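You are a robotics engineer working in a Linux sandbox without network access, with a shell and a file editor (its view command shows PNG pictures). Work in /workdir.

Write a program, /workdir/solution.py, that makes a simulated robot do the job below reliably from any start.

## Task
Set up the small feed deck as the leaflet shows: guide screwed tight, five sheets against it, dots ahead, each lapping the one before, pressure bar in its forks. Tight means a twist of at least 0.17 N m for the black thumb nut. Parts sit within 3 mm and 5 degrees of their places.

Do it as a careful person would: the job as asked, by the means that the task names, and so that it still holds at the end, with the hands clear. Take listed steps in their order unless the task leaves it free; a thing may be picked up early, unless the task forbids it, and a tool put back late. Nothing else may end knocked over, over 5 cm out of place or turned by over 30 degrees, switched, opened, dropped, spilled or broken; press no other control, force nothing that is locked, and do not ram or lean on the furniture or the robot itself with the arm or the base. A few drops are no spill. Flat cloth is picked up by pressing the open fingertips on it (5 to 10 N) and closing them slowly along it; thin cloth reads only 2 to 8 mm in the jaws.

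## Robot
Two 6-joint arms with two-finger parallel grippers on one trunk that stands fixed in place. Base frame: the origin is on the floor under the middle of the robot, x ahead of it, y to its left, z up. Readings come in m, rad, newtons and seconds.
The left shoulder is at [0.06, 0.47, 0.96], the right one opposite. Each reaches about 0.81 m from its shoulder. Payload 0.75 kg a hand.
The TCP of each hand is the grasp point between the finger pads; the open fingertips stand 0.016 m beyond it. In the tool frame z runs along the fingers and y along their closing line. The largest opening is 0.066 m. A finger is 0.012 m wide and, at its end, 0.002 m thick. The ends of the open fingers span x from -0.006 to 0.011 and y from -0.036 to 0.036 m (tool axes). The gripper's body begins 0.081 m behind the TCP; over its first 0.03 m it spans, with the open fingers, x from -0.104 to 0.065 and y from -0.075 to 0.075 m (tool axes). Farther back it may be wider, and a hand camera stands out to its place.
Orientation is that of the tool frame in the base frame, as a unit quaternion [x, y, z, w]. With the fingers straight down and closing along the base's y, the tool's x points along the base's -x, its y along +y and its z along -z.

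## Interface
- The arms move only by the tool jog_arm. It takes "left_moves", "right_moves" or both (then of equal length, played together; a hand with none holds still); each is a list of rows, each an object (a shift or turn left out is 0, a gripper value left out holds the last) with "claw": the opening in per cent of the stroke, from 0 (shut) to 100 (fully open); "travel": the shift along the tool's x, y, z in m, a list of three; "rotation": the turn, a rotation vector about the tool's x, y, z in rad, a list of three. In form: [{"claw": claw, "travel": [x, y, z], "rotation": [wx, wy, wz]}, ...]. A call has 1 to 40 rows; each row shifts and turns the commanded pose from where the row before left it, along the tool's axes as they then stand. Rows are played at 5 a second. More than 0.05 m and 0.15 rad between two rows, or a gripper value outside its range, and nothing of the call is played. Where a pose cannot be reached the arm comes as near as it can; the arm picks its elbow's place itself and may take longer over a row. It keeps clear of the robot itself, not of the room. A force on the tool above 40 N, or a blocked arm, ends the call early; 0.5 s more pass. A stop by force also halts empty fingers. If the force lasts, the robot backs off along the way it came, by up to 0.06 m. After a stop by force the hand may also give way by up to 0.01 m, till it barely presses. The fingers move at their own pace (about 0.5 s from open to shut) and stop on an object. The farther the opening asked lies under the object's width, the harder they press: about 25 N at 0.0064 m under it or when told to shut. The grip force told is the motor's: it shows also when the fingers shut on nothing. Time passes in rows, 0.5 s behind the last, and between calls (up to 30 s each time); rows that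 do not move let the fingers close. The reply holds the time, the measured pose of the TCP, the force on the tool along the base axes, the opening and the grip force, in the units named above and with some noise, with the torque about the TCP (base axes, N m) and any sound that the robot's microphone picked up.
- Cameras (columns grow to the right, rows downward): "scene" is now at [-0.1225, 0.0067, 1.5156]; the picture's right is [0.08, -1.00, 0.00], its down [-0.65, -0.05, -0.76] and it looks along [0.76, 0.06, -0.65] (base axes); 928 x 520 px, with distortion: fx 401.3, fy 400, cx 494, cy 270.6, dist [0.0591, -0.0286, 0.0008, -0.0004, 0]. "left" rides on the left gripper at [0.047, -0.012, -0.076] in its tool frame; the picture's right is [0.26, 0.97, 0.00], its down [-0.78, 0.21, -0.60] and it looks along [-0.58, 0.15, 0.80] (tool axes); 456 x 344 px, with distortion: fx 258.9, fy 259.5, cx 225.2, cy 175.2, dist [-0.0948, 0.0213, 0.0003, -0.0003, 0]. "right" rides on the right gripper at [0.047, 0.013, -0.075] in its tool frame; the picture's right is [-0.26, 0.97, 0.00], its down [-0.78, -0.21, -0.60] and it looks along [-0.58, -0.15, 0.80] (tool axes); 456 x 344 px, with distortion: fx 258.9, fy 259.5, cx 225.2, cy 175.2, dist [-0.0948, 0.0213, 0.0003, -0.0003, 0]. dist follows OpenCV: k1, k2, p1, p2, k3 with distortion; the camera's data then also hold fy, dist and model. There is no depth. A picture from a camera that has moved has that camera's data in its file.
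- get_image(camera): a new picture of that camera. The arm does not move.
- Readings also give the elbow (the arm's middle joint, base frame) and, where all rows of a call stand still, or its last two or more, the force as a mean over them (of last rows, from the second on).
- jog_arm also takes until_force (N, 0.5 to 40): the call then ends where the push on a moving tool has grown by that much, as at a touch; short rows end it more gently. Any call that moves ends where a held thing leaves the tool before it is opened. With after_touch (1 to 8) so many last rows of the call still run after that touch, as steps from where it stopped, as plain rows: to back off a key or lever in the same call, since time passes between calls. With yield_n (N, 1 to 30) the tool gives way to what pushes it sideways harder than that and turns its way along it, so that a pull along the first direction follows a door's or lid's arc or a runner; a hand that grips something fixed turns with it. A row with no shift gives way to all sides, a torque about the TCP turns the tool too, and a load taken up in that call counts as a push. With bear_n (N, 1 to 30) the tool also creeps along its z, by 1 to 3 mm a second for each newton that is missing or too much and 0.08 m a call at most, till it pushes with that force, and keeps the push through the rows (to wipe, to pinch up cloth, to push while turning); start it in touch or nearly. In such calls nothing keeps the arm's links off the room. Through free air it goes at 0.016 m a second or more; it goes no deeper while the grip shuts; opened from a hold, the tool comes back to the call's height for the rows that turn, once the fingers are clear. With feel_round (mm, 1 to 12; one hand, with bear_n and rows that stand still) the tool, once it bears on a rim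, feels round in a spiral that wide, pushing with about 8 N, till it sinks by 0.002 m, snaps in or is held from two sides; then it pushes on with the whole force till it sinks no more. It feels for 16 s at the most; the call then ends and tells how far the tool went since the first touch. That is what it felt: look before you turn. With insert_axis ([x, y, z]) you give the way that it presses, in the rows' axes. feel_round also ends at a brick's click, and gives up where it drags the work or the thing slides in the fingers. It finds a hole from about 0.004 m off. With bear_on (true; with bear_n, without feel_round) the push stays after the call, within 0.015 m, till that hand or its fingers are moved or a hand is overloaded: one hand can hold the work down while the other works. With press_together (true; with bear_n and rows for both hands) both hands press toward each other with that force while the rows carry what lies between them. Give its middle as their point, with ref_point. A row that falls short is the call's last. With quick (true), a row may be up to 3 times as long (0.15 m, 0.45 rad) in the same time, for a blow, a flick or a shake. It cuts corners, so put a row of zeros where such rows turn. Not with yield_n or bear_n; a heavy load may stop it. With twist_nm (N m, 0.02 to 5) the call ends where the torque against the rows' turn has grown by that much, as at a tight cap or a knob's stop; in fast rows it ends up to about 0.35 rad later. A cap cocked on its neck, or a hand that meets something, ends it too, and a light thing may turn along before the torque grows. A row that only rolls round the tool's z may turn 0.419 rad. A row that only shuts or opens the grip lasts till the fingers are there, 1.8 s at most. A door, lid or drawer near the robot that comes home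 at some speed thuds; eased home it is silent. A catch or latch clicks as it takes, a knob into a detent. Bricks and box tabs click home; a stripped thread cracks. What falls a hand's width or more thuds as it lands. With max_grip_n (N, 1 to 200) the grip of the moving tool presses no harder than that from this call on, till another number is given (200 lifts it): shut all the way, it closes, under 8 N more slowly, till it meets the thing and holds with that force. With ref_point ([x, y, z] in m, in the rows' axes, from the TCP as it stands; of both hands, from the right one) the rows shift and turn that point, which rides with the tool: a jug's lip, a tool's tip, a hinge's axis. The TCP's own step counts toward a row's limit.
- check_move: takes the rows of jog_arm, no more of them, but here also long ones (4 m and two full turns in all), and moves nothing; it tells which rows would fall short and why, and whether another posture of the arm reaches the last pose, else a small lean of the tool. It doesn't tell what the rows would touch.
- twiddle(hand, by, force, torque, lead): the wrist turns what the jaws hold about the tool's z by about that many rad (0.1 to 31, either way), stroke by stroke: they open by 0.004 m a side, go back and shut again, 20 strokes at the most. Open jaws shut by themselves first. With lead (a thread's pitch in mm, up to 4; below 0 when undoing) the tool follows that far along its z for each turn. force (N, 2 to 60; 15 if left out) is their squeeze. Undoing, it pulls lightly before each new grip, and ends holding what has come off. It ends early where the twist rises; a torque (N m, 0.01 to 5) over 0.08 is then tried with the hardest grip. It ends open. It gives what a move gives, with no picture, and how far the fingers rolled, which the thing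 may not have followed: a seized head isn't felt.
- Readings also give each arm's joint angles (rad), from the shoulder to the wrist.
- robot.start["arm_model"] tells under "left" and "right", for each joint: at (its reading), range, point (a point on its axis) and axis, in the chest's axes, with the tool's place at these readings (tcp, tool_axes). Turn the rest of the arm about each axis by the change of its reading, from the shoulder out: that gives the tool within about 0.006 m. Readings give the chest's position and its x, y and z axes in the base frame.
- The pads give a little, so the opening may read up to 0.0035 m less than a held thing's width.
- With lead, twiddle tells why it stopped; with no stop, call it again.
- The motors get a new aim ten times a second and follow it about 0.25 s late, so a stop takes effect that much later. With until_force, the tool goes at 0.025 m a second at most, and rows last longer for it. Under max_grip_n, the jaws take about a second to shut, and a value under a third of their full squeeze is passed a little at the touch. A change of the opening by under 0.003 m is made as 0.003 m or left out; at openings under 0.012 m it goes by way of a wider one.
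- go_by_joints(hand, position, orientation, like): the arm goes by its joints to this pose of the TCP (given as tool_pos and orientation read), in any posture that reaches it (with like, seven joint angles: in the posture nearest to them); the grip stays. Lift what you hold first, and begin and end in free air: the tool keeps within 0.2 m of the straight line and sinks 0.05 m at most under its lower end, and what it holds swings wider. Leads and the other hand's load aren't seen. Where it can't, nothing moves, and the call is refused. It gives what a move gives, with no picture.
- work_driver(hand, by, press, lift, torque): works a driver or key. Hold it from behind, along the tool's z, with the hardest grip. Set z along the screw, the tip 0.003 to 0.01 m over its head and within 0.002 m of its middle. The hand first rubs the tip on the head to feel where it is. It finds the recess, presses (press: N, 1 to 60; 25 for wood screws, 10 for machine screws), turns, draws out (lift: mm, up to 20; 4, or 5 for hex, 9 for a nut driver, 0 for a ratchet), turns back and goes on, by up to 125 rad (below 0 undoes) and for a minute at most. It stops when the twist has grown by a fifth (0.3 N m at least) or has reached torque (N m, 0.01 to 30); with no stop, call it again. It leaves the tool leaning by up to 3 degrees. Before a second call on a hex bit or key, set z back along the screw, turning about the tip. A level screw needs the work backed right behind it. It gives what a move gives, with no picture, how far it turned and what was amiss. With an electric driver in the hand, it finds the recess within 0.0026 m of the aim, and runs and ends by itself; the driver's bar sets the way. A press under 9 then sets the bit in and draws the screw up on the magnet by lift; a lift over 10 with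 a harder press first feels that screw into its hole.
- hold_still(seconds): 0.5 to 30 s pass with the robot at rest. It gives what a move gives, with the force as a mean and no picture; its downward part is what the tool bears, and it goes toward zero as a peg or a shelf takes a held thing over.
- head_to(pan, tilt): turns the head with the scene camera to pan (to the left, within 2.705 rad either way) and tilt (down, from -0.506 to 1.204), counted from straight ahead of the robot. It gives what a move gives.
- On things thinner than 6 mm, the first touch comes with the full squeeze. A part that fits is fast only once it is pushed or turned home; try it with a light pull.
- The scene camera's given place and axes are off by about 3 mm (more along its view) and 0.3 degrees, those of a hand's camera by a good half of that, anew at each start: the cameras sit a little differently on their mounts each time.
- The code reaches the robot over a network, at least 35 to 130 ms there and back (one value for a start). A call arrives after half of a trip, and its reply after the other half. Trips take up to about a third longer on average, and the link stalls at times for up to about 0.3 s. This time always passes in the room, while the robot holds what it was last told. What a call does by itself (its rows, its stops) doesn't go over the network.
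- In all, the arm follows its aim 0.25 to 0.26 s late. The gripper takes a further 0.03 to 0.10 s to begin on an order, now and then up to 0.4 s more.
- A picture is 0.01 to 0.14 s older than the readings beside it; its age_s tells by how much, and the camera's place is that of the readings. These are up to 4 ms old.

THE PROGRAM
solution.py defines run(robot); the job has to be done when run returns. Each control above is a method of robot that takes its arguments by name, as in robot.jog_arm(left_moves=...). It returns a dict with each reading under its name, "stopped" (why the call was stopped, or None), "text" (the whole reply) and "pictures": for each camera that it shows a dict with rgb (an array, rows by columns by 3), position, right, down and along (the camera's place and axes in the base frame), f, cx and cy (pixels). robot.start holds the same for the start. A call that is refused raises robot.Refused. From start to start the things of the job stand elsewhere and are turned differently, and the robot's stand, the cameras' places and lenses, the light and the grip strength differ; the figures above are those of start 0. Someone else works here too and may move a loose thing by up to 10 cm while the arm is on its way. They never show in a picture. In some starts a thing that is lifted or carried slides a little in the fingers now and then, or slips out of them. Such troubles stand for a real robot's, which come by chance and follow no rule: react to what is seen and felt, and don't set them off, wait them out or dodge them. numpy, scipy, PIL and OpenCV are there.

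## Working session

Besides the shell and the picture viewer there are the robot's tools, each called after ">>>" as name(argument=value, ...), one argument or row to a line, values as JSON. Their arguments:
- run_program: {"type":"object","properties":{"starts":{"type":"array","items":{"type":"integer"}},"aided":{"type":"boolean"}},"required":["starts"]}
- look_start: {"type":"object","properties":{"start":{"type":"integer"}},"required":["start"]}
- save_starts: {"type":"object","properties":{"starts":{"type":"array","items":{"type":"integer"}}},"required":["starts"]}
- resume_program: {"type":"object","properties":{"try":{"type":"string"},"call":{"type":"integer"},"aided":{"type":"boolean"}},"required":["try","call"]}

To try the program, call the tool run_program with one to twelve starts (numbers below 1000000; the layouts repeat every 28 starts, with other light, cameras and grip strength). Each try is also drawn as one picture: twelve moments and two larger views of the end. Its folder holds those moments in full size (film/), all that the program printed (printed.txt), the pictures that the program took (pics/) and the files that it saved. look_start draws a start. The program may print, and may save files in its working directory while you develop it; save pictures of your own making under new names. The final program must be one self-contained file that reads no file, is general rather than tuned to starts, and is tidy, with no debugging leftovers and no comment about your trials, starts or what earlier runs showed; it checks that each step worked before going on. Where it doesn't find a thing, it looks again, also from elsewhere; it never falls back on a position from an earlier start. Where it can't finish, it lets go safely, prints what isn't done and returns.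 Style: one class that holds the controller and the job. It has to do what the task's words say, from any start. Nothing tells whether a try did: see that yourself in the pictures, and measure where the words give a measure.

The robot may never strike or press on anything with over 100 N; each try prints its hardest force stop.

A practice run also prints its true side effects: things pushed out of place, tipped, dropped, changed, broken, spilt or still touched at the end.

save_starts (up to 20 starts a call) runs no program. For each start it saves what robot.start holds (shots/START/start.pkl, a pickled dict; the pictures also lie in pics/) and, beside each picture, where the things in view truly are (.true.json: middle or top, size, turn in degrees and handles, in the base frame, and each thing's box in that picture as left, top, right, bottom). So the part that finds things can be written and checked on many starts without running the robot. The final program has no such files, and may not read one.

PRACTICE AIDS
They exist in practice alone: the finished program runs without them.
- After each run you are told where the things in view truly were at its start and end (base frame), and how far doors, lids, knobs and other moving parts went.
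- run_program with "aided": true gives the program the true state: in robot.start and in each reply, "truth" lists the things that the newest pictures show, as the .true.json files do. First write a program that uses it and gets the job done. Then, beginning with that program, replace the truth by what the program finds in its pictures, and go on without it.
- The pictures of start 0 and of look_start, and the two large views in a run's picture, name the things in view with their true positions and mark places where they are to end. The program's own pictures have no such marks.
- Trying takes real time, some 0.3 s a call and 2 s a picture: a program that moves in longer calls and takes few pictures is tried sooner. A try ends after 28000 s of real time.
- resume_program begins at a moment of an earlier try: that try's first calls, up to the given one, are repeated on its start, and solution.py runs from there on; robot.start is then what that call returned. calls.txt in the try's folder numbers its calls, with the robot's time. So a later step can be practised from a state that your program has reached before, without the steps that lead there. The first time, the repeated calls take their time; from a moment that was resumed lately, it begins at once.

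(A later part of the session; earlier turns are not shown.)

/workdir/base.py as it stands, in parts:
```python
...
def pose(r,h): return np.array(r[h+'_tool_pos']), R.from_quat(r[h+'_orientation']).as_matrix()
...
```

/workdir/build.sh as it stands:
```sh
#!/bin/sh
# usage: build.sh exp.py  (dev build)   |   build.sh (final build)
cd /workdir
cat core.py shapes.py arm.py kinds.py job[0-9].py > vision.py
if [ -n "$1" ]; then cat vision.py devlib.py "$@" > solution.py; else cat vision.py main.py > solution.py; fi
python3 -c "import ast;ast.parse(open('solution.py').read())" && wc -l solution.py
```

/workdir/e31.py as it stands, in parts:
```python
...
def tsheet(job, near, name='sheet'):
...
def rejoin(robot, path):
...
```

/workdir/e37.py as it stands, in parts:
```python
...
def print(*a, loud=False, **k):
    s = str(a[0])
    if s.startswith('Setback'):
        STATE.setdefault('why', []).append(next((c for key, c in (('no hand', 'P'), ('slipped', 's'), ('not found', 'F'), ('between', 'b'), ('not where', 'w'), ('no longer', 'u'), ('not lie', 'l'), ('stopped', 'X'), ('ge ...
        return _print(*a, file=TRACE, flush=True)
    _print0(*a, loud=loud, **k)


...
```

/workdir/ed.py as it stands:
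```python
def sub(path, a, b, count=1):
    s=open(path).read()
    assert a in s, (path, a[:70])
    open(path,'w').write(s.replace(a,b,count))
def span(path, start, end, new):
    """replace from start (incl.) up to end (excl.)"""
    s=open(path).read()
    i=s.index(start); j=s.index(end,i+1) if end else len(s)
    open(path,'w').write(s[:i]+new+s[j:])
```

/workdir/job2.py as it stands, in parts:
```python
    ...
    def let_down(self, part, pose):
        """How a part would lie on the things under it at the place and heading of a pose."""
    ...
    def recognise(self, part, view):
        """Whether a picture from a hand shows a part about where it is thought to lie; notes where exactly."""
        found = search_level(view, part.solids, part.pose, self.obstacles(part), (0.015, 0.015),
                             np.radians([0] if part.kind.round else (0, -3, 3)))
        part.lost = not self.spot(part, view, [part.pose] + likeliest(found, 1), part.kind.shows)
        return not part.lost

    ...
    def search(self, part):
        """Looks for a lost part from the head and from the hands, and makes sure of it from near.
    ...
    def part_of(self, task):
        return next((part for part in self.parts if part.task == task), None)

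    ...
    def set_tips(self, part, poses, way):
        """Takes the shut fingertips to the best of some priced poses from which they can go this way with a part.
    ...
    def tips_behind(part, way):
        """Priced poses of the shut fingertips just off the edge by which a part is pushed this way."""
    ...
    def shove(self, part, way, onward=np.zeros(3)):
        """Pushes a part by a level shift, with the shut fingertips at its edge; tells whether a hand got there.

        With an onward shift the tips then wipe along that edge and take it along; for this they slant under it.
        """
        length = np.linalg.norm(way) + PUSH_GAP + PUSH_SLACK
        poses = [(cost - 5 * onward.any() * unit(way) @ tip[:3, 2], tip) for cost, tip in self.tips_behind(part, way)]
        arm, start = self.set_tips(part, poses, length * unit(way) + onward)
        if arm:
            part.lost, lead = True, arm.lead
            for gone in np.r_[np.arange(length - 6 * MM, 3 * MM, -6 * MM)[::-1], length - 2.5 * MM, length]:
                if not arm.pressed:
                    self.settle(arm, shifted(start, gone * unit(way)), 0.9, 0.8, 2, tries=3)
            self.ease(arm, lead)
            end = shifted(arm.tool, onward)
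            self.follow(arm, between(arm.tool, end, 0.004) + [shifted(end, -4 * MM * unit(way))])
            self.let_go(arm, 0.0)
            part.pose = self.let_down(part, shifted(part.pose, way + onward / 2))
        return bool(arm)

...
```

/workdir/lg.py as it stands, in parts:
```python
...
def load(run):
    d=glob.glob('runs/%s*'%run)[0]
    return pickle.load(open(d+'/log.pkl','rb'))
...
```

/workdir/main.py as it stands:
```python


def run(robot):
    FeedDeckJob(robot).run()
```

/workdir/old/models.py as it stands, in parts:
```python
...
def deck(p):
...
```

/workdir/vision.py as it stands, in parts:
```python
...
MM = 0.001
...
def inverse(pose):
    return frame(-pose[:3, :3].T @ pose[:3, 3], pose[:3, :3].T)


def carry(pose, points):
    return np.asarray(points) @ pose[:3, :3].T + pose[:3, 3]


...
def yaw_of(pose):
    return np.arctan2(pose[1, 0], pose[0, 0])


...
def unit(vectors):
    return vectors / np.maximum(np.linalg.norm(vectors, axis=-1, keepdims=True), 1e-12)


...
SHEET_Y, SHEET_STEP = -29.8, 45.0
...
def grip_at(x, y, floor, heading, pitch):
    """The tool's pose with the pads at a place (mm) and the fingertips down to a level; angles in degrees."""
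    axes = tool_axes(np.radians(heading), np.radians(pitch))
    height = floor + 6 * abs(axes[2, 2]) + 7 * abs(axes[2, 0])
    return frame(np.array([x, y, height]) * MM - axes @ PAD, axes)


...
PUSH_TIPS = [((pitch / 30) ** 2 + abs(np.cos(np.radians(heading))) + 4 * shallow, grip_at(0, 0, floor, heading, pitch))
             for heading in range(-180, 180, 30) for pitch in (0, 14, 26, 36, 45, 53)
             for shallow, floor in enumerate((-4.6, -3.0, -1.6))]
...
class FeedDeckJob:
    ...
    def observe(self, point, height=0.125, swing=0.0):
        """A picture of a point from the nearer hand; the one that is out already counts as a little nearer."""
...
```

>>> resume_program(
  try="076_start12",
  call=774,
  aided=true,
)

```text
start 12: the program ran to its end; ended at 1512 s after 51 calls; force stops 0; side effects: none; picture: runs/078_start12/film.png
truly, at the start (base frame, m): small feed deck middle [0.575, -0.1, 0.774], turned -89.0 degrees; aluminium guide middle [0.572, -0.295, 0.746], turned -89.0 degrees; small tag sheet middle [0.509, 0.089, 0.746], turned 3.0 degrees; small tag sheet middle [0.508, 0.173, 0.746], turned 0.0 degrees; small tag sheet middle [0.507, 0.257, 0.746], turned 2.0 degrees; small tag sheet middle [0.688, 0.149, 0.746], turned -1.0 degrees; small tag sheet middle [0.687, 0.233, 0.746], turned 2.0 degrees; pressure bar middle [0.604, -0.449, 0.758], turned 1.0 degrees; black thumb nut middle [0.426, -0.425, 0.743], turned -171.0 degrees; black thumb nut middle [0.556, -0.396, 0.743], turned -51.0 degrees
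truly, at the end (base frame, m): small feed deck middle [0.575, -0.1, 0.774], turned -89.0 degrees; aluminium guide middle [0.577, -0.022, 0.782], turned -89.0 degrees; small tag sheet middle [0.509, 0.089, 0.746], turned 3.0 degrees; small tag sheet middle [0.63, -0.129, 0.78], turned -90.0 degrees; small tag sheet middle [0.507, 0.257, 0.746], turned 2.0 degrees; small tag sheet middle [0.688, 0.149, 0.746], turned -1.0 degrees; small tag sheet middle [0.676, -0.13, 0.778], turned -89.0 degrees; pressure bar middle [0.604, -0.449, 0.758], turned 1.0 degrees; black thumb nut middle [0.496, -0.011, 0.782], turned 119.0 degrees; black thumb nut middle [0.621, -0.01, 0.782], turned 149.0 degrees; folded red t-shirt middle [0.531, -0.625, 0.761], turned -89.0 degrees; folded red t-shirt middle [0.53, -0.633, 0.74], turned -91.0 degrees
(0.09999999999990905, '/workdir/runs/076_start12/ck_s7.pkl', 7)
   step 7 OK L 47
g. n. n. b[-82,-349,-44] s. s. s[45,0,0] s[90,0,0] s[135,0,0]
calls 825 pictures 10 cpu 23 t 1512
```

```bash
cd /workdir && python3 - <<'E'
from ed import *
sub('job2.py', """        poses = [(cost - 5 * onward.any() * unit(way) @ tip[:3, 2], tip) for cost, tip in self.tips_behind(part, way)]
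        arm, start = self.set_tips(part, poses, length * unit(way) + onward)
""", """        arm, start = self.set_tips(part, self.tips_behind(part, way), length * unit(way) + onward)
""")
sub('job2.py', """        With an onward shift the tips then wipe along that edge and take it along; for this they slant under it.
""", """        With an onward shift the fingertips then wipe along that edge, and take it along.
""")
E
cat > e39.py <<'E'


def dev_run(robot):
    job = rejoin(robot, '/workdir/runs/076_start21/ck_s10.pkl')
    job.setbacks = 0
    s = job.part_of(4)
    job.search(s)
    ALL = list(PUSH_TIPS)

    def truth():
        job.recognise(s, job.observe(s.pose[:3, 3]))
        s.lost = False
        return (tsheet(job, s.pose[:3, 3]) - [-80, -30, 42, -90, 0]).round(1)
    print(truth(), loud=True)
    for heading, pitch, onward in VARIANTS:
        PUSH_TIPS[:] = [(0, grip_at(0, 0, -4.6, heading, pitch))]
        start = job.let_down(s, s.pose)
        aside = max(SHEET_Y * MM - carry(inverse(job.deck), start[:3, 3])[1], 0.1 * MM)
        r = job.shove(s, aside * job.deck[:3, 1], job.deck[:3, :3] @ onward)
        s.pose = start
        print(heading, pitch, onward, r, truth(), loud=True)
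        PUSH_TIPS[:] = ALL
        yaw = yaw_of(inverse(job.deck) @ s.pose) + np.pi / 2
        if abs(yaw) > 0.03:
            way = (-0.091 - carry(inverse(job.deck), s.pose[:3, 3])[0]) * job.deck[:3, 0]
            print('   back', job.shove(s, way), truth(), loud=True)


VARIANTS = [(0, 0, [-0.022, 0.004, 0]), (90, 0, [-0.022, 0.008, 0]), (0, 14, [-0.022, 0.004, 0]), (0, 36, [-0.022, 0.004, 0]), (-60, 26, [-0.022, 0.006, 0]), (0, 0, [-0.022, 0.008, 0])]
E
./build.sh full.py e31.py e37.py e39.py
```

```text
2520 solution.py
```

>>> resume_program(
  try="076_start21",
  call=753,
  aided=true,
)

```text
start 21: the program ran to its end; ended at 1843 s after 169 calls; force stops 0; side effects: none; picture: runs/079_start21/film.png
truly, at the start (base frame, m): small feed deck middle [0.482, 0.057, 0.774], turned -91.0 degrees; aluminium guide middle [0.473, -0.138, 0.746], turned -91.0 degrees; small tag sheet middle [0.42, 0.248, 0.746], turned 1.0 degrees; small tag sheet middle [0.421, 0.332, 0.746], turned -2.0 degrees; small tag sheet middle [0.423, 0.416, 0.746], turned 0.0 degrees; small tag sheet middle [0.601, 0.303, 0.746], turned -3.0 degrees; small tag sheet middle [0.602, 0.387, 0.746], turned 0.0 degrees; pressure bar middle [0.501, -0.292, 0.758], turned -1.0 degrees; black thumb nut middle [0.638, -0.233, 0.743], turned -155.0 degrees; black thumb nut middle [0.379, -0.228, 0.743], turned -43.0 degrees; feed deck board middle [0.587, 0.055, 0.742], turned -91.0 degrees; feed deck leaflet middle [0.762, 0.053, 0.869], turned -91.0 degrees
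truly, at the end (base frame, m): small feed deck middle [0.481, 0.058, 0.774], turned -91.0 degrees; aluminium guide middle [0.484, 0.137, 0.782], turned -91.0 degrees; small tag sheet middle [0.39, 0.028, 0.778], turned -96.0 degrees; small tag sheet middle [0.489, 0.026, 0.78], turned -91.0 degrees; small tag sheet middle [0.448, 0.026, 0.78], turned -93.0 degrees; small tag sheet middle [0.582, 0.028, 0.778], turned -91.0 degrees; small tag sheet middle [0.534, 0.027, 0.78], turned -91.0 degrees; pressure bar middle [0.501, -0.292, 0.758], turned -1.0 degrees; black thumb nut middle [0.405, 0.149, 0.782], turned 130.0 degrees; black thumb nut middle [0.53, 0.147, 0.782], turned -135.0 degrees; feed deck board middle [0.586, 0.056, 0.742], turned -91.0 degrees; feed deck leaflet middle [0.762, 0.053, 0.869], turned -91.0 degrees
[-13.4  -5.6   0.    1.    0. ]
0 0 [-0.022, 0.004, 0] True [-13.5   0.4   0.    1.    0. ]
90 0 [-0.022, 0.008, 0] True [-17.5   0.3   0.   -4.    0. ]
   back True [-9.5 -0.6  0.  -2.   0. ]
0 14 [-0.022, 0.004, 0] True [-9.5 -0.6  0.  -2.   0. ]
   back False [-9.5 -0.6  0.  -2.   0. ]
0 36 [-0.022, 0.004, 0] True [-11.5  -0.6   0.   -4.    0. ]
   back True [-9.5 -0.6  0.  -3.   0. ]
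-60 26 [-0.022, 0.006, 0] True [-12.5  -0.6   0.   -5.    0. ]
   back True [-7.5 -0.5  0.  -3.   0. ]
0 0 [-0.022, 0.008, 0] True [-10.5  -1.6   0.   -5.    0. ]
   back False [-10.5  -1.6   0.   -5.    0. ]
calls 922 pictures 23 cpu 42 t 1842
```

```bash
cd /workdir && python3 - <<'E'
from ed import *
sub('job2.py', "[-0.022, 0.004, 0]", "[-0.024, 0.008, 0]")
E
./build.sh full.py e31.py e37.py e38.py
```

```text
2517 solution.py
```

>>> resume_program(
  try="076_start23",
  call=88,
  aided=true,
)

```text
start 23: the program ran to its end; ended at 249 s after 37 calls; force stops 0; side effects: none; picture: runs/080_start23/film.png
truly, at the start (base frame, m): small feed deck middle [0.527, -0.05, 0.774], turned -90.0 degrees; aluminium guide middle [0.522, -0.245, 0.746], turned -90.0 degrees; small tag sheet middle [0.462, 0.14, 0.746], turned 2.0 degrees; small tag sheet middle [0.462, 0.224, 0.746], turned -1.0 degrees; small tag sheet middle [0.462, 0.308, 0.746], turned 1.0 degrees; small tag sheet middle [0.642, 0.198, 0.746], turned -2.0 degrees; small tag sheet middle [0.642, 0.282, 0.746], turned 1.0 degrees; pressure bar middle [0.552, -0.399, 0.758], turned 0.0 degrees; black thumb nut middle [0.369, -0.262, 0.743], turned 38.0 degrees; black thumb nut middle [0.494, -0.328, 0.743], turned 109.0 degrees; feed deck board middle [0.632, -0.05, 0.742], turned -90.0 degrees
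truly, at the end (base frame, m): small feed deck middle [0.527, -0.05, 0.774], turned -90.0 degrees; aluminium guide middle [0.528, 0.028, 0.782], turned -90.0 degrees; small tag sheet middle [0.462, 0.14, 0.746], turned 2.0 degrees; small tag sheet middle [0.462, 0.224, 0.746], turned -1.0 degrees; small tag sheet middle [0.462, 0.308, 0.746], turned 1.0 degrees; small tag sheet middle [0.642, 0.198, 0.746], turned -2.0 degrees; small tag sheet middle [0.642, 0.282, 0.746], turned 1.0 degrees; pressure bar middle [0.552, -0.399, 0.758], turned 0.0 degrees; black thumb nut middle [0.369, -0.262, 0.743], turned 38.0 degrees; black thumb nut middle [0.574, 0.04, 0.788], turned 48.0 degrees; folded red t-shirt middle [0.531, -0.575, 0.761], turned -89.0 degrees; folded red t-shirt middle [0.53, -0.583, 0.74], turned -91.0 degrees
(0.30000000000001137, '/workdir/runs/076_start23/ck_s2.pkl', 2)
   step 2 OK  33
g. n[-1,0,6] n[124,0,6] b[-82,-349,-44] s[-165,220,-32] s[-120,220,-34] s[-75,220,-34] s[-30,220,-34] s[15,220,-34]
calls 125 pictures 9 cpu 8 t 248
```

>>> resume_program(
  try="076_start15",
  call=278,
  aided=true,
)

```text
start 15: the program ran to its end; ended at 815 s after 41 calls; force stops 0; side effects: none; picture: runs/081_start15/film.png
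truly, at the start (base frame, m): small feed deck middle [0.377, 0.05, 0.774], turned -90.0 degrees; aluminium guide middle [0.372, -0.145, 0.746], turned -90.0 degrees; small tag sheet middle [0.312, 0.24, 0.746], turned 2.0 degrees; small tag sheet middle [0.312, 0.324, 0.746], turned -1.0 degrees; small tag sheet middle [0.312, 0.408, 0.746], turned 1.0 degrees; small tag sheet middle [0.492, 0.298, 0.746], turned -2.0 degrees; small tag sheet middle [0.492, 0.382, 0.746], turned 1.0 degrees; pressure bar middle [0.402, -0.299, 0.758], turned 0.0 degrees; black thumb nut middle [0.455, -0.213, 0.743], turned -162.0 degrees; black thumb nut middle [0.213, -0.151, 0.743], turned 168.0 degrees; feed deck board middle [0.482, 0.05, 0.742], turned -90.0 degrees; feed deck leaflet middle [0.658, 0.05, 0.869], turned -90.0 degrees
truly, at the end (base frame, m): small feed deck middle [0.377, 0.05, 0.774], turned -90.0 degrees; aluminium guide middle [0.379, 0.128, 0.782], turned -90.0 degrees; small tag sheet middle [0.312, 0.24, 0.746], turned 2.0 degrees; small tag sheet middle [0.312, 0.324, 0.746], turned -1.0 degrees; small tag sheet middle [0.312, 0.408, 0.746], turned 1.0 degrees; small tag sheet middle [0.492, 0.298, 0.746], turned -2.0 degrees; small tag sheet middle [0.492, 0.382, 0.746], turned 1.0 degrees; pressure bar middle [0.402, -0.299, 0.758], turned 0.0 degrees; black thumb nut middle [0.424, 0.14, 0.782], turned 99.0 degrees; black thumb nut middle [0.299, 0.14, 0.788], turned 32.0 degrees; folded red t-shirt middle [0.381, -0.475, 0.761], turned -89.0 degrees; folded red t-shirt middle [0.38, -0.483, 0.74], turned -91.0 degrees
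(0.10000000000002274, '/workdir/runs/076_start15/ck_s4.pkl', 4)
   step 4 OK  37
g. n. n[0,0,6] b[-83,-349,-44] s[-165,220,-32] s[-120,220,-34] s[-75,220,-34] s[-30,220,-34] s[15,220,-34]
calls 319 pictures 9 cpu 9 t 815
```

```bash
cd /workdir; ./build.sh full.py e31.py e37.py
```

```text
2491 solution.py
```

>>> run_program(
  starts=[1,8,16,18,24,26],
  aided=true,
)

```text
start 1: the program ran to its end; ended at 1823 s after 952 calls; force stops 0; side effects: none; picture: runs/082_start1/film.png
truly, at the start (base frame, m): small feed deck middle [0.491, 0.003, 0.774], turned -89.0 degrees; aluminium guide middle [0.491, -0.192, 0.746], turned -89.0 degrees; small tag sheet middle [0.422, 0.191, 0.746], turned 3.0 degrees; small tag sheet middle [0.419, 0.275, 0.746], turned 0.0 degrees; small tag sheet middle [0.417, 0.359, 0.746], turned 2.0 degrees; small tag sheet middle [0.6, 0.254, 0.746], turned -1.0 degrees; small tag sheet middle [0.598, 0.338, 0.746], turned 2.0 degrees; pressure bar middle [0.525, -0.345, 0.758], turned 1.0 degrees; black thumb nut middle [0.565, -0.288, 0.743], turned 30.0 degrees; black thumb nut middle [0.633, -0.185, 0.743], turned -28.0 degrees; feed deck board middle [0.596, 0.005, 0.742], turned -89.0 degrees; feed deck leaflet middle [0.772, 0.01, 0.869], turned -89.0 degrees
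truly, at the end (base frame, m): small feed deck middle [0.491, 0.003, 0.774], turned -89.0 degrees; aluminium guide middle [0.491, 0.081, 0.782], turned -88.0 degrees; small tag sheet middle [0.502, -0.026, 0.78], turned -89.0 degrees; small tag sheet middle [0.457, -0.028, 0.78], turned -89.0 degrees; small tag sheet middle [0.412, -0.03, 0.78], turned -88.0 degrees; small tag sheet middle [0.546, -0.025, 0.78], turned -89.0 degrees; small tag sheet middle [0.59, -0.026, 0.778], turned -87.0 degrees; pressure bar middle [0.599, 0.003, 0.802], turned -88.0 degrees; black thumb nut middle [0.536, 0.094, 0.782], turned -20.0 degrees; black thumb nut middle [0.411, 0.091, 0.782], turned -175.0 degrees; folded red t-shirt middle [0.481, -0.525, 0.761], turned -89.0 degrees; folded red t-shirt middle [0.48, -0.533, 0.74], turned -91.0 degrees
setup the nut is not where it should be
   step 2 OK  55
nut [  -6. -260.   13. -152.   90.]
   step 4 OK  59
sheet 0 [-1. -1.  0.  2.  0.]
   step 6 OK  6
sheet 1 [10. -9.  2.  3.  4.]
   step 7 OK L 35
sheet 2 [  1. -12.   2.  -5.   3.]
   step 8 OK L 29
sheet 3 [ 10. -10.   2.  -2.   4.]
   step 9 OK LlsL 112
sheet 4 [-17.  -3.   0.   1.   0.]
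   step 10 OK wgw>P//>PLALL 252
g. n. n. b[1,-3,0] s[-2,-2,0] s. s. s. s.
calls 952 pictures 187 cpu 396 t 1823

start 8: the program ran to its end; ended at 1433 s after 712 calls; force stops 0; side effects: none; picture: runs/082_start8/film.png
truly, at the start (base frame, m): small feed deck middle [0.402, 0.057, 0.774], turned -89.0 degrees; aluminium guide middle [0.401, -0.138, 0.746], turned -89.0 degrees; small tag sheet middle [0.334, 0.246, 0.746], turned 3.0 degrees; small tag sheet middle [0.332, 0.33, 0.746], turned 0.0 degrees; small tag sheet middle [0.33, 0.413, 0.746], turned 2.0 degrees; small tag sheet middle [0.512, 0.307, 0.746], turned -1.0 degrees; small tag sheet middle [0.511, 0.391, 0.746], turned 2.0 degrees; pressure bar middle [0.434, -0.291, 0.758], turned 1.0 degrees; black thumb nut middle [0.285, -0.264, 0.743], turned -90.0 degrees; black thumb nut middle [0.495, -0.201, 0.743], turned -26.0 degrees; feed deck board middle [0.507, 0.059, 0.742], turned -89.0 degrees; feed deck leaflet middle [0.683, 0.062, 0.869], turned -89.0 degrees
truly, at the end (base frame, m): small feed deck middle [0.402, 0.057, 0.774], turned -89.0 degrees; aluminium guide middle [0.402, 0.135, 0.782], turned -89.0 degrees; small tag sheet middle [0.368, 0.027, 0.78], turned -88.0 degrees; small tag sheet middle [0.458, 0.029, 0.78], turned -89.0 degrees; small tag sheet middle [0.323, 0.026, 0.78], turned -89.0 degrees; small tag sheet middle [0.413, 0.028, 0.78], turned -88.0 degrees; small tag sheet middle [0.503, 0.03, 0.778], turned -89.0 degrees; pressure bar middle [0.508, 0.06, 0.802], turned -89.0 degrees; black thumb nut middle [0.322, 0.146, 0.782], turned -134.0 degrees; black thumb nut middle [0.447, 0.148, 0.782], turned -25.0 degrees;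 folded red t-shirt middle [0.381, -0.475, 0.761], turned -89.0 degrees; folded red t-shirt middle [0.38, -0.483, 0.74], turned -91.0 degrees
nut [  15. -189.   13. -153.   90.]
   step 2 OK  53
setup the nut is not where it should be
   step 4 OK  62
sheet 0 [ 4. -1.  5.  2.  9.]
   step 6 OK L 36
sheet 1 [-8. -4.  2. -2.  3.]
   step 7 OK L 38
sheet 2 [-23.  -9.   0.   5.   0.]
   step 8 OK L 31
setup the sheet slipped out of the fingers
   step 9 OK L 33
sheet 4 [-16.  -3.   0.  -3.   0.]
   step 10 OK LlL 90
g. n. n. b. s. s. s. s. s.
calls 712 pictures 146 cpu 250 t 1433

start 16: the program ran to its end; ended at 2072 s after 739 calls; force stops 0; side effects: none; picture: runs/082_start16/film.png
truly, at the start (base frame, m): small feed deck middle [0.493, 0.051, 0.774], turned -89.0 degrees; aluminium guide middle [0.493, -0.144, 0.746], turned -89.0 degrees; small tag sheet middle [0.423, 0.24, 0.746], turned 3.0 degrees; small tag sheet middle [0.421, 0.324, 0.746], turned 0.0 degrees; small tag sheet middle [0.419, 0.408, 0.746], turned 2.0 degrees; small tag sheet middle [0.602, 0.302, 0.746], turned -1.0 degrees; small tag sheet middle [0.6, 0.386, 0.746], turned 2.0 degrees; pressure bar middle [0.587, -0.296, 0.758], turned -4.0 degrees; black thumb nut middle [0.596, -0.227, 0.743], turned -91.0 degrees; black thumb nut middle [0.644, -0.208, 0.743], turned -27.0 degrees
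truly, at the end (base frame, m): small feed deck middle [0.493, 0.052, 0.774], turned -88.0 degrees; aluminium guide middle [0.493, 0.131, 0.782], turned -88.0 degrees; small tag sheet middle [0.548, 0.024, 0.78], turned -89.0 degrees; small tag sheet middle [0.442, 0.182, 0.775], turned -40.0 degrees; small tag sheet middle [0.419, 0.408, 0.746], turned 2.0 degrees; small tag sheet middle [0.594, 0.026, 0.778], turned -89.0 degrees; small tag sheet middle [0.502, 0.023, 0.78], turned -89.0 degrees; pressure bar middle [0.587, -0.296, 0.758], turned -3.0 degrees; black thumb nut middle [0.537, 0.143, 0.782], turned 95.0 degrees; black thumb nut middle [0.412, 0.14, 0.782], turned 162.0 degrees; folded red t-shirt middle [0.481, -0.475, 0.761], turned -89.0 degrees; folded red t-shirt middle [0.48, -0.483, 0.74], turned -91.0 degrees
nut [ -22. -226.    7.  139.    0.]
   step 2 OK  55
nut [ -47. -287.   13.   63.   90.]
   step 4 OK  92
sheet 0 [-21.  -3.   0.   2.   0.]
   step 6 OK L 41
sheet 1 [-10. -12.   2.   4.   2.]
   step 7 OK L 35
setup the sheet slipped out of the fingers
   step 8 OK L 35
setup the sheet slipped out of the fingers
   step 9 FAILED FFFFFF 144
g. n. n. b[-22,-350,-44] s[0,1,0] s. s[-2,1,0] s[43,1,0] s[88,1,0]
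calls 739 pictures 162 cpu 911 t 2072

start 18: the program ran to its end; ended at 1731 s after 903 calls; force stops 0; side effects: none; picture: runs/082_start18/film.png
truly, at the start (base frame, m): small feed deck middle [0.493, -0.145, 0.774], turned -90.0 degrees; aluminium guide middle [0.488, -0.34, 0.746], turned -90.0 degrees; small tag sheet middle [0.429, 0.045, 0.746], turned 2.0 degrees; small tag sheet middle [0.429, 0.129, 0.746], turned -1.0 degrees; small tag sheet middle [0.429, 0.213, 0.746], turned 1.0 degrees; small tag sheet middle [0.609, 0.103, 0.746], turned -2.0 degrees; small tag sheet middle [0.609, 0.187, 0.746], turned 1.0 degrees; pressure bar middle [0.556, -0.495, 0.758], turned 179.0 degrees; black thumb nut middle [0.533, -0.425, 0.743], turned 86.0 degrees; black thumb nut middle [0.605, -0.406, 0.743], turned -3.0 degrees; feed deck board middle [0.598, -0.145, 0.742], turned -90.0 degrees
truly, at the end (base frame, m): small feed deck middle [0.49, -0.146, 0.774], turned -90.0 degrees; aluminium guide middle [0.493, -0.068, 0.782], turned -90.0 degrees; small tag sheet middle [0.589, -0.176, 0.778], turned -90.0 degrees; small tag sheet middle [0.456, -0.176, 0.78], turned -89.0 degrees; small tag sheet middle [0.409, -0.176, 0.78], turned -90.0 degrees; small tag sheet middle [0.499, -0.176, 0.78], turned -90.0 degrees; small tag sheet middle [0.545, -0.176, 0.78], turned -90.0 degrees; pressure bar middle [0.597, -0.146, 0.802], turned -90.0 degrees; black thumb nut middle [0.537, -0.056, 0.782], turned -52.0 degrees; black thumb nut middle [0.412, -0.056, 0.782], turned -96.0 degrees; folded red t-shirt middle [0.481, -0.675, 0.761], turned -89.0 degrees; folded red t-shirt middle [0.48, -0.683, 0.74], turned -91.0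 degrees
nut [ 17.  -5.  48. -30. 180.]
   step 2 OK  93
nut [ 117.  -98.   50. -151.   13.]
   step 4 OK >P 68
sheet 0 [-19.  -3.   0.   4.   0.]
   step 6 OK L 34
sheet 1 [11.  1. 10. -3.  5.]
   step 7 OK L 34
sheet 2 [-15.  -1.   0.  -4.   0.]
   step 8 OK //////////>PL 63
sheet 3 [-13. -10.   2.   4.   3.]
   step 9 OK sL 64
sheet 4 [-15.  -9.   0.   1.   0.]
   step 10 OK >PL 72
g. n. n. b. s. s. s. s. s.
calls 903 pictures 174 cpu 374 t 1731

start 24: the program ran to its end; ended at 1619 s after 745 calls; force stops 0; side effects: none; picture: runs/082_start24/film.png
truly, at the start (base frame, m): small feed deck middle [0.379, -0.001, 0.774], turned -90.0 degrees; aluminium guide middle [0.374, -0.196, 0.746], turned -90.0 degrees; small tag sheet middle [0.314, 0.189, 0.746], turned 2.0 degrees; small tag sheet middle [0.314, 0.273, 0.746], turned -1.0 degrees; small tag sheet middle [0.314, 0.357, 0.746], turned 1.0 degrees; small tag sheet middle [0.494, 0.247, 0.746], turned -2.0 degrees; small tag sheet middle [0.494, 0.331, 0.746], turned 1.0 degrees; pressure bar middle [0.403, -0.35, 0.758], turned 0.0 degrees; black thumb nut middle [0.532, -0.283, 0.743], turned 176.0 degrees; black thumb nut middle [0.247, -0.283, 0.743], turned -115.0 degrees; feed deck board middle [0.484, -0.001, 0.742], turned -90.0 degrees; feed deck leaflet middle [0.66, -0.001, 0.869], turned -90.0 degrees
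truly, at the end (base frame, m): small feed deck middle [0.378, 0.0, 0.774], turned -90.0 degrees; aluminium guide middle [0.38, 0.079, 0.782], turned -90.0 degrees; small tag sheet middle [0.388, -0.029, 0.78], turned -90.0 degrees; small tag sheet middle [0.435, -0.03, 0.78], turned -89.0 degrees; small tag sheet middle [0.342, -0.03, 0.78], turned -90.0 degrees; small tag sheet middle [0.479, -0.029, 0.778], turned -90.0 degrees; small tag sheet middle [0.298, -0.03, 0.78], turned -90.0 degrees; pressure bar middle [0.485, -0.001, 0.802], turned -90.0 degrees; black thumb nut middle [0.301, 0.09, 0.782], turned 93.0 degrees; black thumb nut middle [0.426, 0.09, 0.782], turned 154.0 degrees; folded red t-shirt middle [0.381, -0.525, 0.761], turned -89.0 degrees; folded red t-shirt middle [0.38, -0.533, 0.74], turned -91.0 degrees
nut [ -73. -229.   13. -162.   90.]
   step 2 OK  30
setup the nut is not where it should be
   step 4 OK  87
sheet 0 [11. -2.  5. -4.  9.]
   step 6 OK L 35
sheet 1 [-14.  -9.   2.  -6.   2.]
   step 7 OK L 36
sheet 2 [-16.  -5.   0.   4.   0.]
   step 8 OK />PL 73
sheet 3 [-15.  -1.   0.  -1.   0.]
   step 9 OK ///////////>PL 58
sheet 4 [-8. -5.  2. -5.  3.]
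   step 10 OK L 36
g. n. n. b. s. s[2,0,0] s. s. s.
calls 745 pictures 146 cpu 348 t 1619

start 26: the program ran to its end; ended at 2056 s after 1025 calls; force stops 0; side effects: none; picture: runs/082_start26/film.png
truly, at the start (base frame, m): small feed deck middle [0.427, 0.0, 0.774], turned -90.0 degrees; aluminium guide middle [0.42, -0.172, 0.746], turned -90.0 degrees; small tag sheet middle [0.362, 0.19, 0.746], turned 2.0 degrees; small tag sheet middle [0.362, 0.274, 0.746], turned -1.0 degrees; small tag sheet middle [0.362, 0.358, 0.746], turned 1.0 degrees; small tag sheet middle [0.542, 0.248, 0.746], turned -2.0 degrees; small tag sheet middle [0.542, 0.332, 0.746], turned 1.0 degrees; pressure bar middle [0.452, -0.349, 0.758], turned 0.0 degrees; black thumb nut middle [0.588, -0.288, 0.743], turned -174.0 degrees; black thumb nut middle [0.418, -0.266, 0.743], turned -45.0 degrees; feed deck board middle [0.532, 0.0, 0.742], turned -90.0 degrees
truly, at the end (base frame, m): small feed deck middle [0.427, 0.001, 0.774], turned -90.0 degrees; aluminium guide middle [0.428, 0.078, 0.782], turned -90.0 degrees; small tag sheet middle [0.391, -0.03, 0.78], turned -89.0 degrees; small tag sheet middle [0.347, -0.03, 0.78], turned -90.0 degrees; small tag sheet middle [0.436, -0.029, 0.78], turned -90.0 degrees; small tag sheet middle [0.527, -0.03, 0.778], turned -90.0 degrees; small tag sheet middle [0.482, -0.029, 0.78], turned -90.0 degrees; pressure bar middle [0.535, 0.0, 0.802], turned -90.0 degrees; black thumb nut middle [0.474, 0.091, 0.782], turned -130.0 degrees; black thumb nut middle [0.349, 0.091, 0.782], turned -150.0 degrees; folded red t-shirt middle [0.431, -0.525, 0.761], turned -89.0 degrees; folded red t-shirt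 middle [0.43, -0.533, 0.74], turned -91.0 degrees
nut [-12.  18.  47. 171.  16.]
   step 2 OK  33
nut [ -11. -287.   13.  139.   90.]
   step 4 OK  61
sheet 0 [-7. -1.  0.  0.  0.]
   step 6 OK > 24
sheet 1 [-23. -11.   0.  -2.   0.]
   step 7 OK L 35
sheet 2 [-1. -6.  2.  1.  3.]
   step 8 OK sLlLALL 203
sheet 3 [-16.  -8.   0.   1.   0.]
   step 9 OK ////////////>PL 70
sheet 4 [ 11. -12.   3.  -3.   4.]
   step 10 OK L 40
   step 12 OK AssA>L 206
g[-1,-1,0] n. n. b. s. s. s. s. s.
calls 1025 pictures 213 cpu 388 t 2056
```

```bash
cd /workdir; mkdir -p old/v10a && cp core.py shapes.py arm.py kinds.py job?.py main.py old/v10a/; awk "/#### step 9 /{f=1} f" runs/082_start16/trace.txt | grep -v "steer\|  pic \|travel\|settle\|free_hands\|let_go\|plan \|make_out\|shove False" | cut -c1-170 | head -30; python3 - <<'E'
import pickle,cv2,numpy as np
L=pickle.load(open('runs/082_start16/log.pkl','rb'))
print([(e['call'],e['cam']) for e in L[-45:]])
E
```

```text
#### step 9 sheet 4
  [576-576] recognise True sheet [-64.09 273.92   8.97   0.03  -0.13  -1.05] err [-1.1 -0.2 -0.3  0.   0.1  0.   0.4]
         held 590 sheet err [-0.3  0.1 -0.3  0.   0.3  0.   0. ] w 53.5 z 35
  [574-590] pick 
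   [591] jog_arm stopped: stopped in row 13 (left hand): the held thing left the tool; the commanded pose is now the measured one
         held 591 sheet err [ -1.7  59.  -67.1  30.    5.8 -40.  -60. ] w 45.9 z 105
setup the sheet slipped out of the fingers
== checkpoint s9 at call 592, t 1191
  [601-601] recognise False sheet [  2.06 -30.34  51.26   3.85   2.61 -86.65] err [  6.2   1.4  -8.6   3.    4.2 -89.  -85.2]
  [603-603] recognise False sheet [  2.06 -30.34  51.26   3.85   2.61 -86.65] err [  6.2   1.4  -8.6   3.    4.2 -89.  -85.2]
  [592-618] search raised the sheet was not found
Setback: the sheet was not found.
  [621-640] search raised the sheet was not found
Setback: the sheet was not found.
  [643-662] search raised the sheet was not found
Setback: the sheet was not found.
  [665-684] search raised the sheet was not found
Setback: the sheet was not found.
  [701-701] recognise True sheet [-50.11 141.66   0.52 -16.19  -7.47 141.71] err [  2.9 -10.3  37.2  30.   13.6 -40.  143.2]
  [703-703] recognise True sheet [-78.4  176.84  -2.24 -11.51  -2.17 -38.67] err [ 31.8 -45.1  40.   30.   11.5 -40.  -36.9]
  [687-710] search raised the sheet was not found
Setback: the sheet was not found.
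  [717-717] recognise False sheet [-50.2  127.62  39.17 -14.14 -16.88 -42.1 ] err [  2.6   3.3  -1.4  30.   21.5 -40.  -39.9]
  [719-719] recognise False sheet [-50.2  127.62  39.17 -14.14 -16.88 -42.1 ] err [  2.6   3.3  -1.4  30.   21.5 -40.  -39.9]
  [713-736] search raised the sheet was not found
Setback: the sheet was not found.
   step 9 FAILED FFFFFF 144
g. n. n. b[-22,-350,-44] s[0,1,0] s. s[-2,1,0] s[43,1,0] s[88,1,0]
calls 739 pictures 162 cpu 911 t 2072
[(633, 'left'), (635, 'left'), (638, 'right'), (640, 'right'), (643, 'scene'), (645, 'scene'), (647, 'left'), (650, 'right'), (652, 'right'), (655, 'left'), (657, 'left'), (660, 'right'), (662, 'right'), (665, 'scene'), (667, 'scene'), (669, 'left'), (672, 'right'), (674, 'right'), (677, 'left'), (679, 'left'), (682, 'right'), (684, 'right'), (687, 'scene'), (689, 'scene'), (691, 'left'), (694, 'right'), (696, 'right'), (699, 'left'), (701, 'left'), (703, 'left'), (705, 'left'), (708, 'right'), (710, 'right'), (713, 'scene'), (715, 'scene'), (717, 'left'), (719, 'left'), (721, 'left'), (724, 'right'), (726, 'right'), (729, 'left'), (731, 'left'), (734, 'right'), (736, 'right'), (739, 'scene')]
```

```bash
cd /workdir && python3 - <<'E'
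import pickle,cv2,numpy as np
L=pickle.load(open('runs/082_start16/log.pkl','rb'))
ims=[]
for c in (715,717,719,701,691,731):
    e=[e for e in L if e['call']==c][0]
    im=e['picture']['rgb'][:,:,::-1].astype(np.uint8).copy()
    f=[f for f in e['fits'] if f['name']=='SHEET']
    if f and c in (717,719):
        f=max(f,key=lambda f:f['count'])
        for p,g in zip(f['px'],f['good']): cv2.circle(im,(int(p[0]),int(p[1])),1,(0,255,0) if g else (0,0,255),-1)
        print(c,e['call'],f['share'],f['count'])
    if e['cam']=='scene': im=im[130:330,300:565]
    im=cv2.resize(im,(456,344))
    cv2.putText(im,str(e['call']),(4,16),0,0.5,(0,255,255),1); ims.append(im)
cv2.imwrite('v/m.png',np.vstack([np.hstack(ims[:3]),np.hstack(ims[3:])]))
E
```

```text
717 717 0.8824742268041237 428
719 719 0.9467849223946785 427
```

View /workdir/v/m.png

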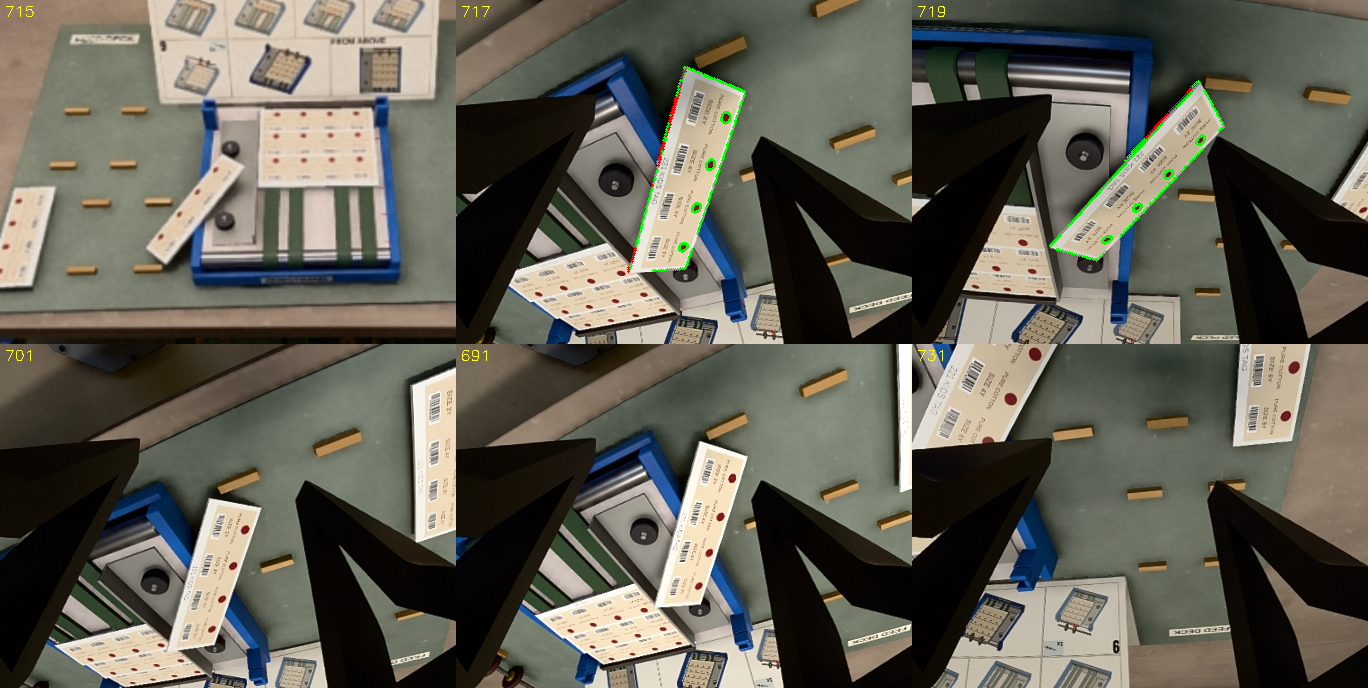

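```bash
cd /workdir && awk "/#### step 9 /{f=1} f" runs/082_start16/trace.txt | grep "fit SHEET share 0.[789]" | awk '{print $2,$3,$7,$9}' | sort -k1,1n -k3,3r | awk '!s[$1]++' | head -20 | tr '\n' ';'; echo; sed -n '/def fit_part/,/return found/p' job2.py; awk "/#### step 12 /{f=1} f" runs/082_start26/trace.txt | grep "recognise\|lies_at\|Setback\|put_aside\|shove T" | cut -c1-150 | head -24
```

```text
99 left 0.96 351;100 left 0.93 323;101 left 0.90 289;102 scene 0.99 336;103 left 0.98 397;104 left 0.79 275;105 left 0.82 260;107 right 0.75 54;113 scene 0.88 545;114 left 0.98 397;122 scene 0.98 122;123 left 0.98 398;131 scene 0.90 156;132 left 0.98 397;134 right 0.77 55;140 scene 0.99 80;141 left 0.98 397;143 right 0.81 58;144 left 0.78 107;145 left 0.94 99;
    def fit_part(self, part, view, pose, spread, reaches, shown=np.zeros((0, 3))):
        """The pose near a given one at which a part fits a picture best, and how well.

        It must lie on the table and not stand steeply, its ends must show too, and the shown edges of other things
        must not lie behind it.
        """
        fit = fit_edges(view, [(part.solids, pose)], self.obstacles(part), pose[:3, 3], spread, reaches, 2 * MM)
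        pose = nudged(pose, fit.step, pose[:3, 3])
        found = SimpleNamespace(pose=without_roll(part.solids, pose), share=0.0, score=0.0)
        on_table = carry(inverse(self.deck), pose[:3, 3])[0] > TABLE_EDGE * MM
        if fit.count >= 20 and on_table and found.pose[2, 2] > (0.6 if part.kind is KINDS.nut else 0.9):
            crosswise = fit.good[np.abs(fit.edges.tangents @ pose[:3, 0]) < 0.7]
            behind = max(screened([(part.solids, found.pose)], view.pose[:3, 3], shown).sum() - 0.15 * len(fit.good), 0)
            found.share = min(fit.count / (len(fit.good) + behind), (crosswise.sum() + 6) / (len(crosswise) + 6) + 0.2)
            found.score = fit.count - 0.3 * (len(fit.good) - fit.count) - behind
        return found
  [818-818] recognise True sheet [100.98 -30.21  41.31  -0.31   0.36 -90.34] err [ -0.9  -0.5  -0.6   0.    0.4 -90.  -90.5]
  [816-818] lies_at True sheet [100.98 -30.21  41.31  -0.31   0.36 -90.34] err [ -0.9  -0.5  -0.6   0.    0.4 -90.  -90.5]
  [820-820] recognise True sheet [ 55.33 -29.89  43.46   2.41  -2.41 -90.2 ] err [ -0.2   0.   -0.8   3.    3.1 -90.  -90.4]
  [818-820] lies_at True sheet [ 55.33 -29.89  43.46   2.41  -2.41 -90.2 ] err [ -0.2   0.   -0.8   3.    3.1 -90.  -90.4]
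  [822-822] recognise True sheet [ 10.39 -29.87  43.3    2.86  -2.82 -90.01] err [ -1.2  -0.1  -0.6   3.    3.6 -90.  -90.2]
  [820-822] lies_at True sheet [ 10.39 -29.87  43.3    2.86  -2.82 -90.01] err [ -1.2  -0.1  -0.6   3.    3.6 -90.  -90.2]
  [824-824] recognise True sheet [-39.53 -31.1   42.86   3.11  -3.2  -90.06] err [ -0.3   0.   -0.2   3.    4.  -90.  -90.2]
  [826-826] recognise True sheet [-39.68 -31.21  43.2    2.8   -3.15 -90.16] err [ -0.2   0.1  -0.5   3.    3.8 -90.  -90.3]
  [828-828] recognise True sheet [-39.22 -31.09  43.01   3.07  -3.25 -90.16] err [ -0.6  -0.   -0.3   3.    4.  -90.  -90.3]
  [822-828] lies_at False sheet [-39.45 -31.15  43.11   2.93  -3.2  -90.16] err [ -0.4   0.   -0.4   3.    3.9 -90.  -90.3]
  [830-830] recognise True bar [107.46  -1.77  67.91  -0.99  -0.99 -90.03] err [ -0.5   0.   -1.9  15.    1.3 -90.  -90.2]
  [828-849] put_aside 
  [852-852] recognise True sheet [-78.49 -29.56  43.1    2.94  -3.32 -90.02] err [ -0.4  -0.6  -0.4   4.    4.  -90.  -90.2]
  [849-864] put_aside raised the sheet slipped out of the fingers
Setback: the sheet slipped out of the fingers.
  [873-873] recognise True sheet [-40.21 -31.47  43.45   3.98  -4.94 -90.51] err [ -0.6   0.4  -0.7   3.    5.7 -90.  -90.8]
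  [875-875] recognise True sheet [-39.53 -30.93  42.8    2.93  -2.85 -90.04] err [ -1.3  -0.2  -0.1   3.    3.7 -90.  -90.2]
  [871-875] lies_at False sheet [-39.87 -31.2   43.12   3.45  -3.89 -90.28] err [ -1.    0.1  -0.4   3.    4.7 -90.  -90.5]
  [880-880] recognise True sheet [-77.11 -29.71  43.24   2.92  -3.16 -90.08] err [ -0.7  -0.5  -0.5   4.    3.9 -90.  -90.3]
  [883-883] recognise True sheet [-77.44 -29.74  43.14   2.77  -3.18 -90.05] err [ -0.4  -0.5  -0.4   4.    3.8 -90.  -90.2]
  [875-891] put_aside raised the sheet slipped out of the fingers
Setback: the sheet slipped out of the fingers.
  [900-900] recognise True sheet [-40.93 -30.1   42.82   1.31  -0.78 -89.8 ] err [ -1.   -1.   -0.1   3.    1.4 -90.  -89.9]
  [898-900] lies_at False sheet [-40.93 -30.1   42.82   1.31  -0.78 -89.8 ] err [ -1.   -1.   -0.1   3.    1.4 -90.  -89.9]
```

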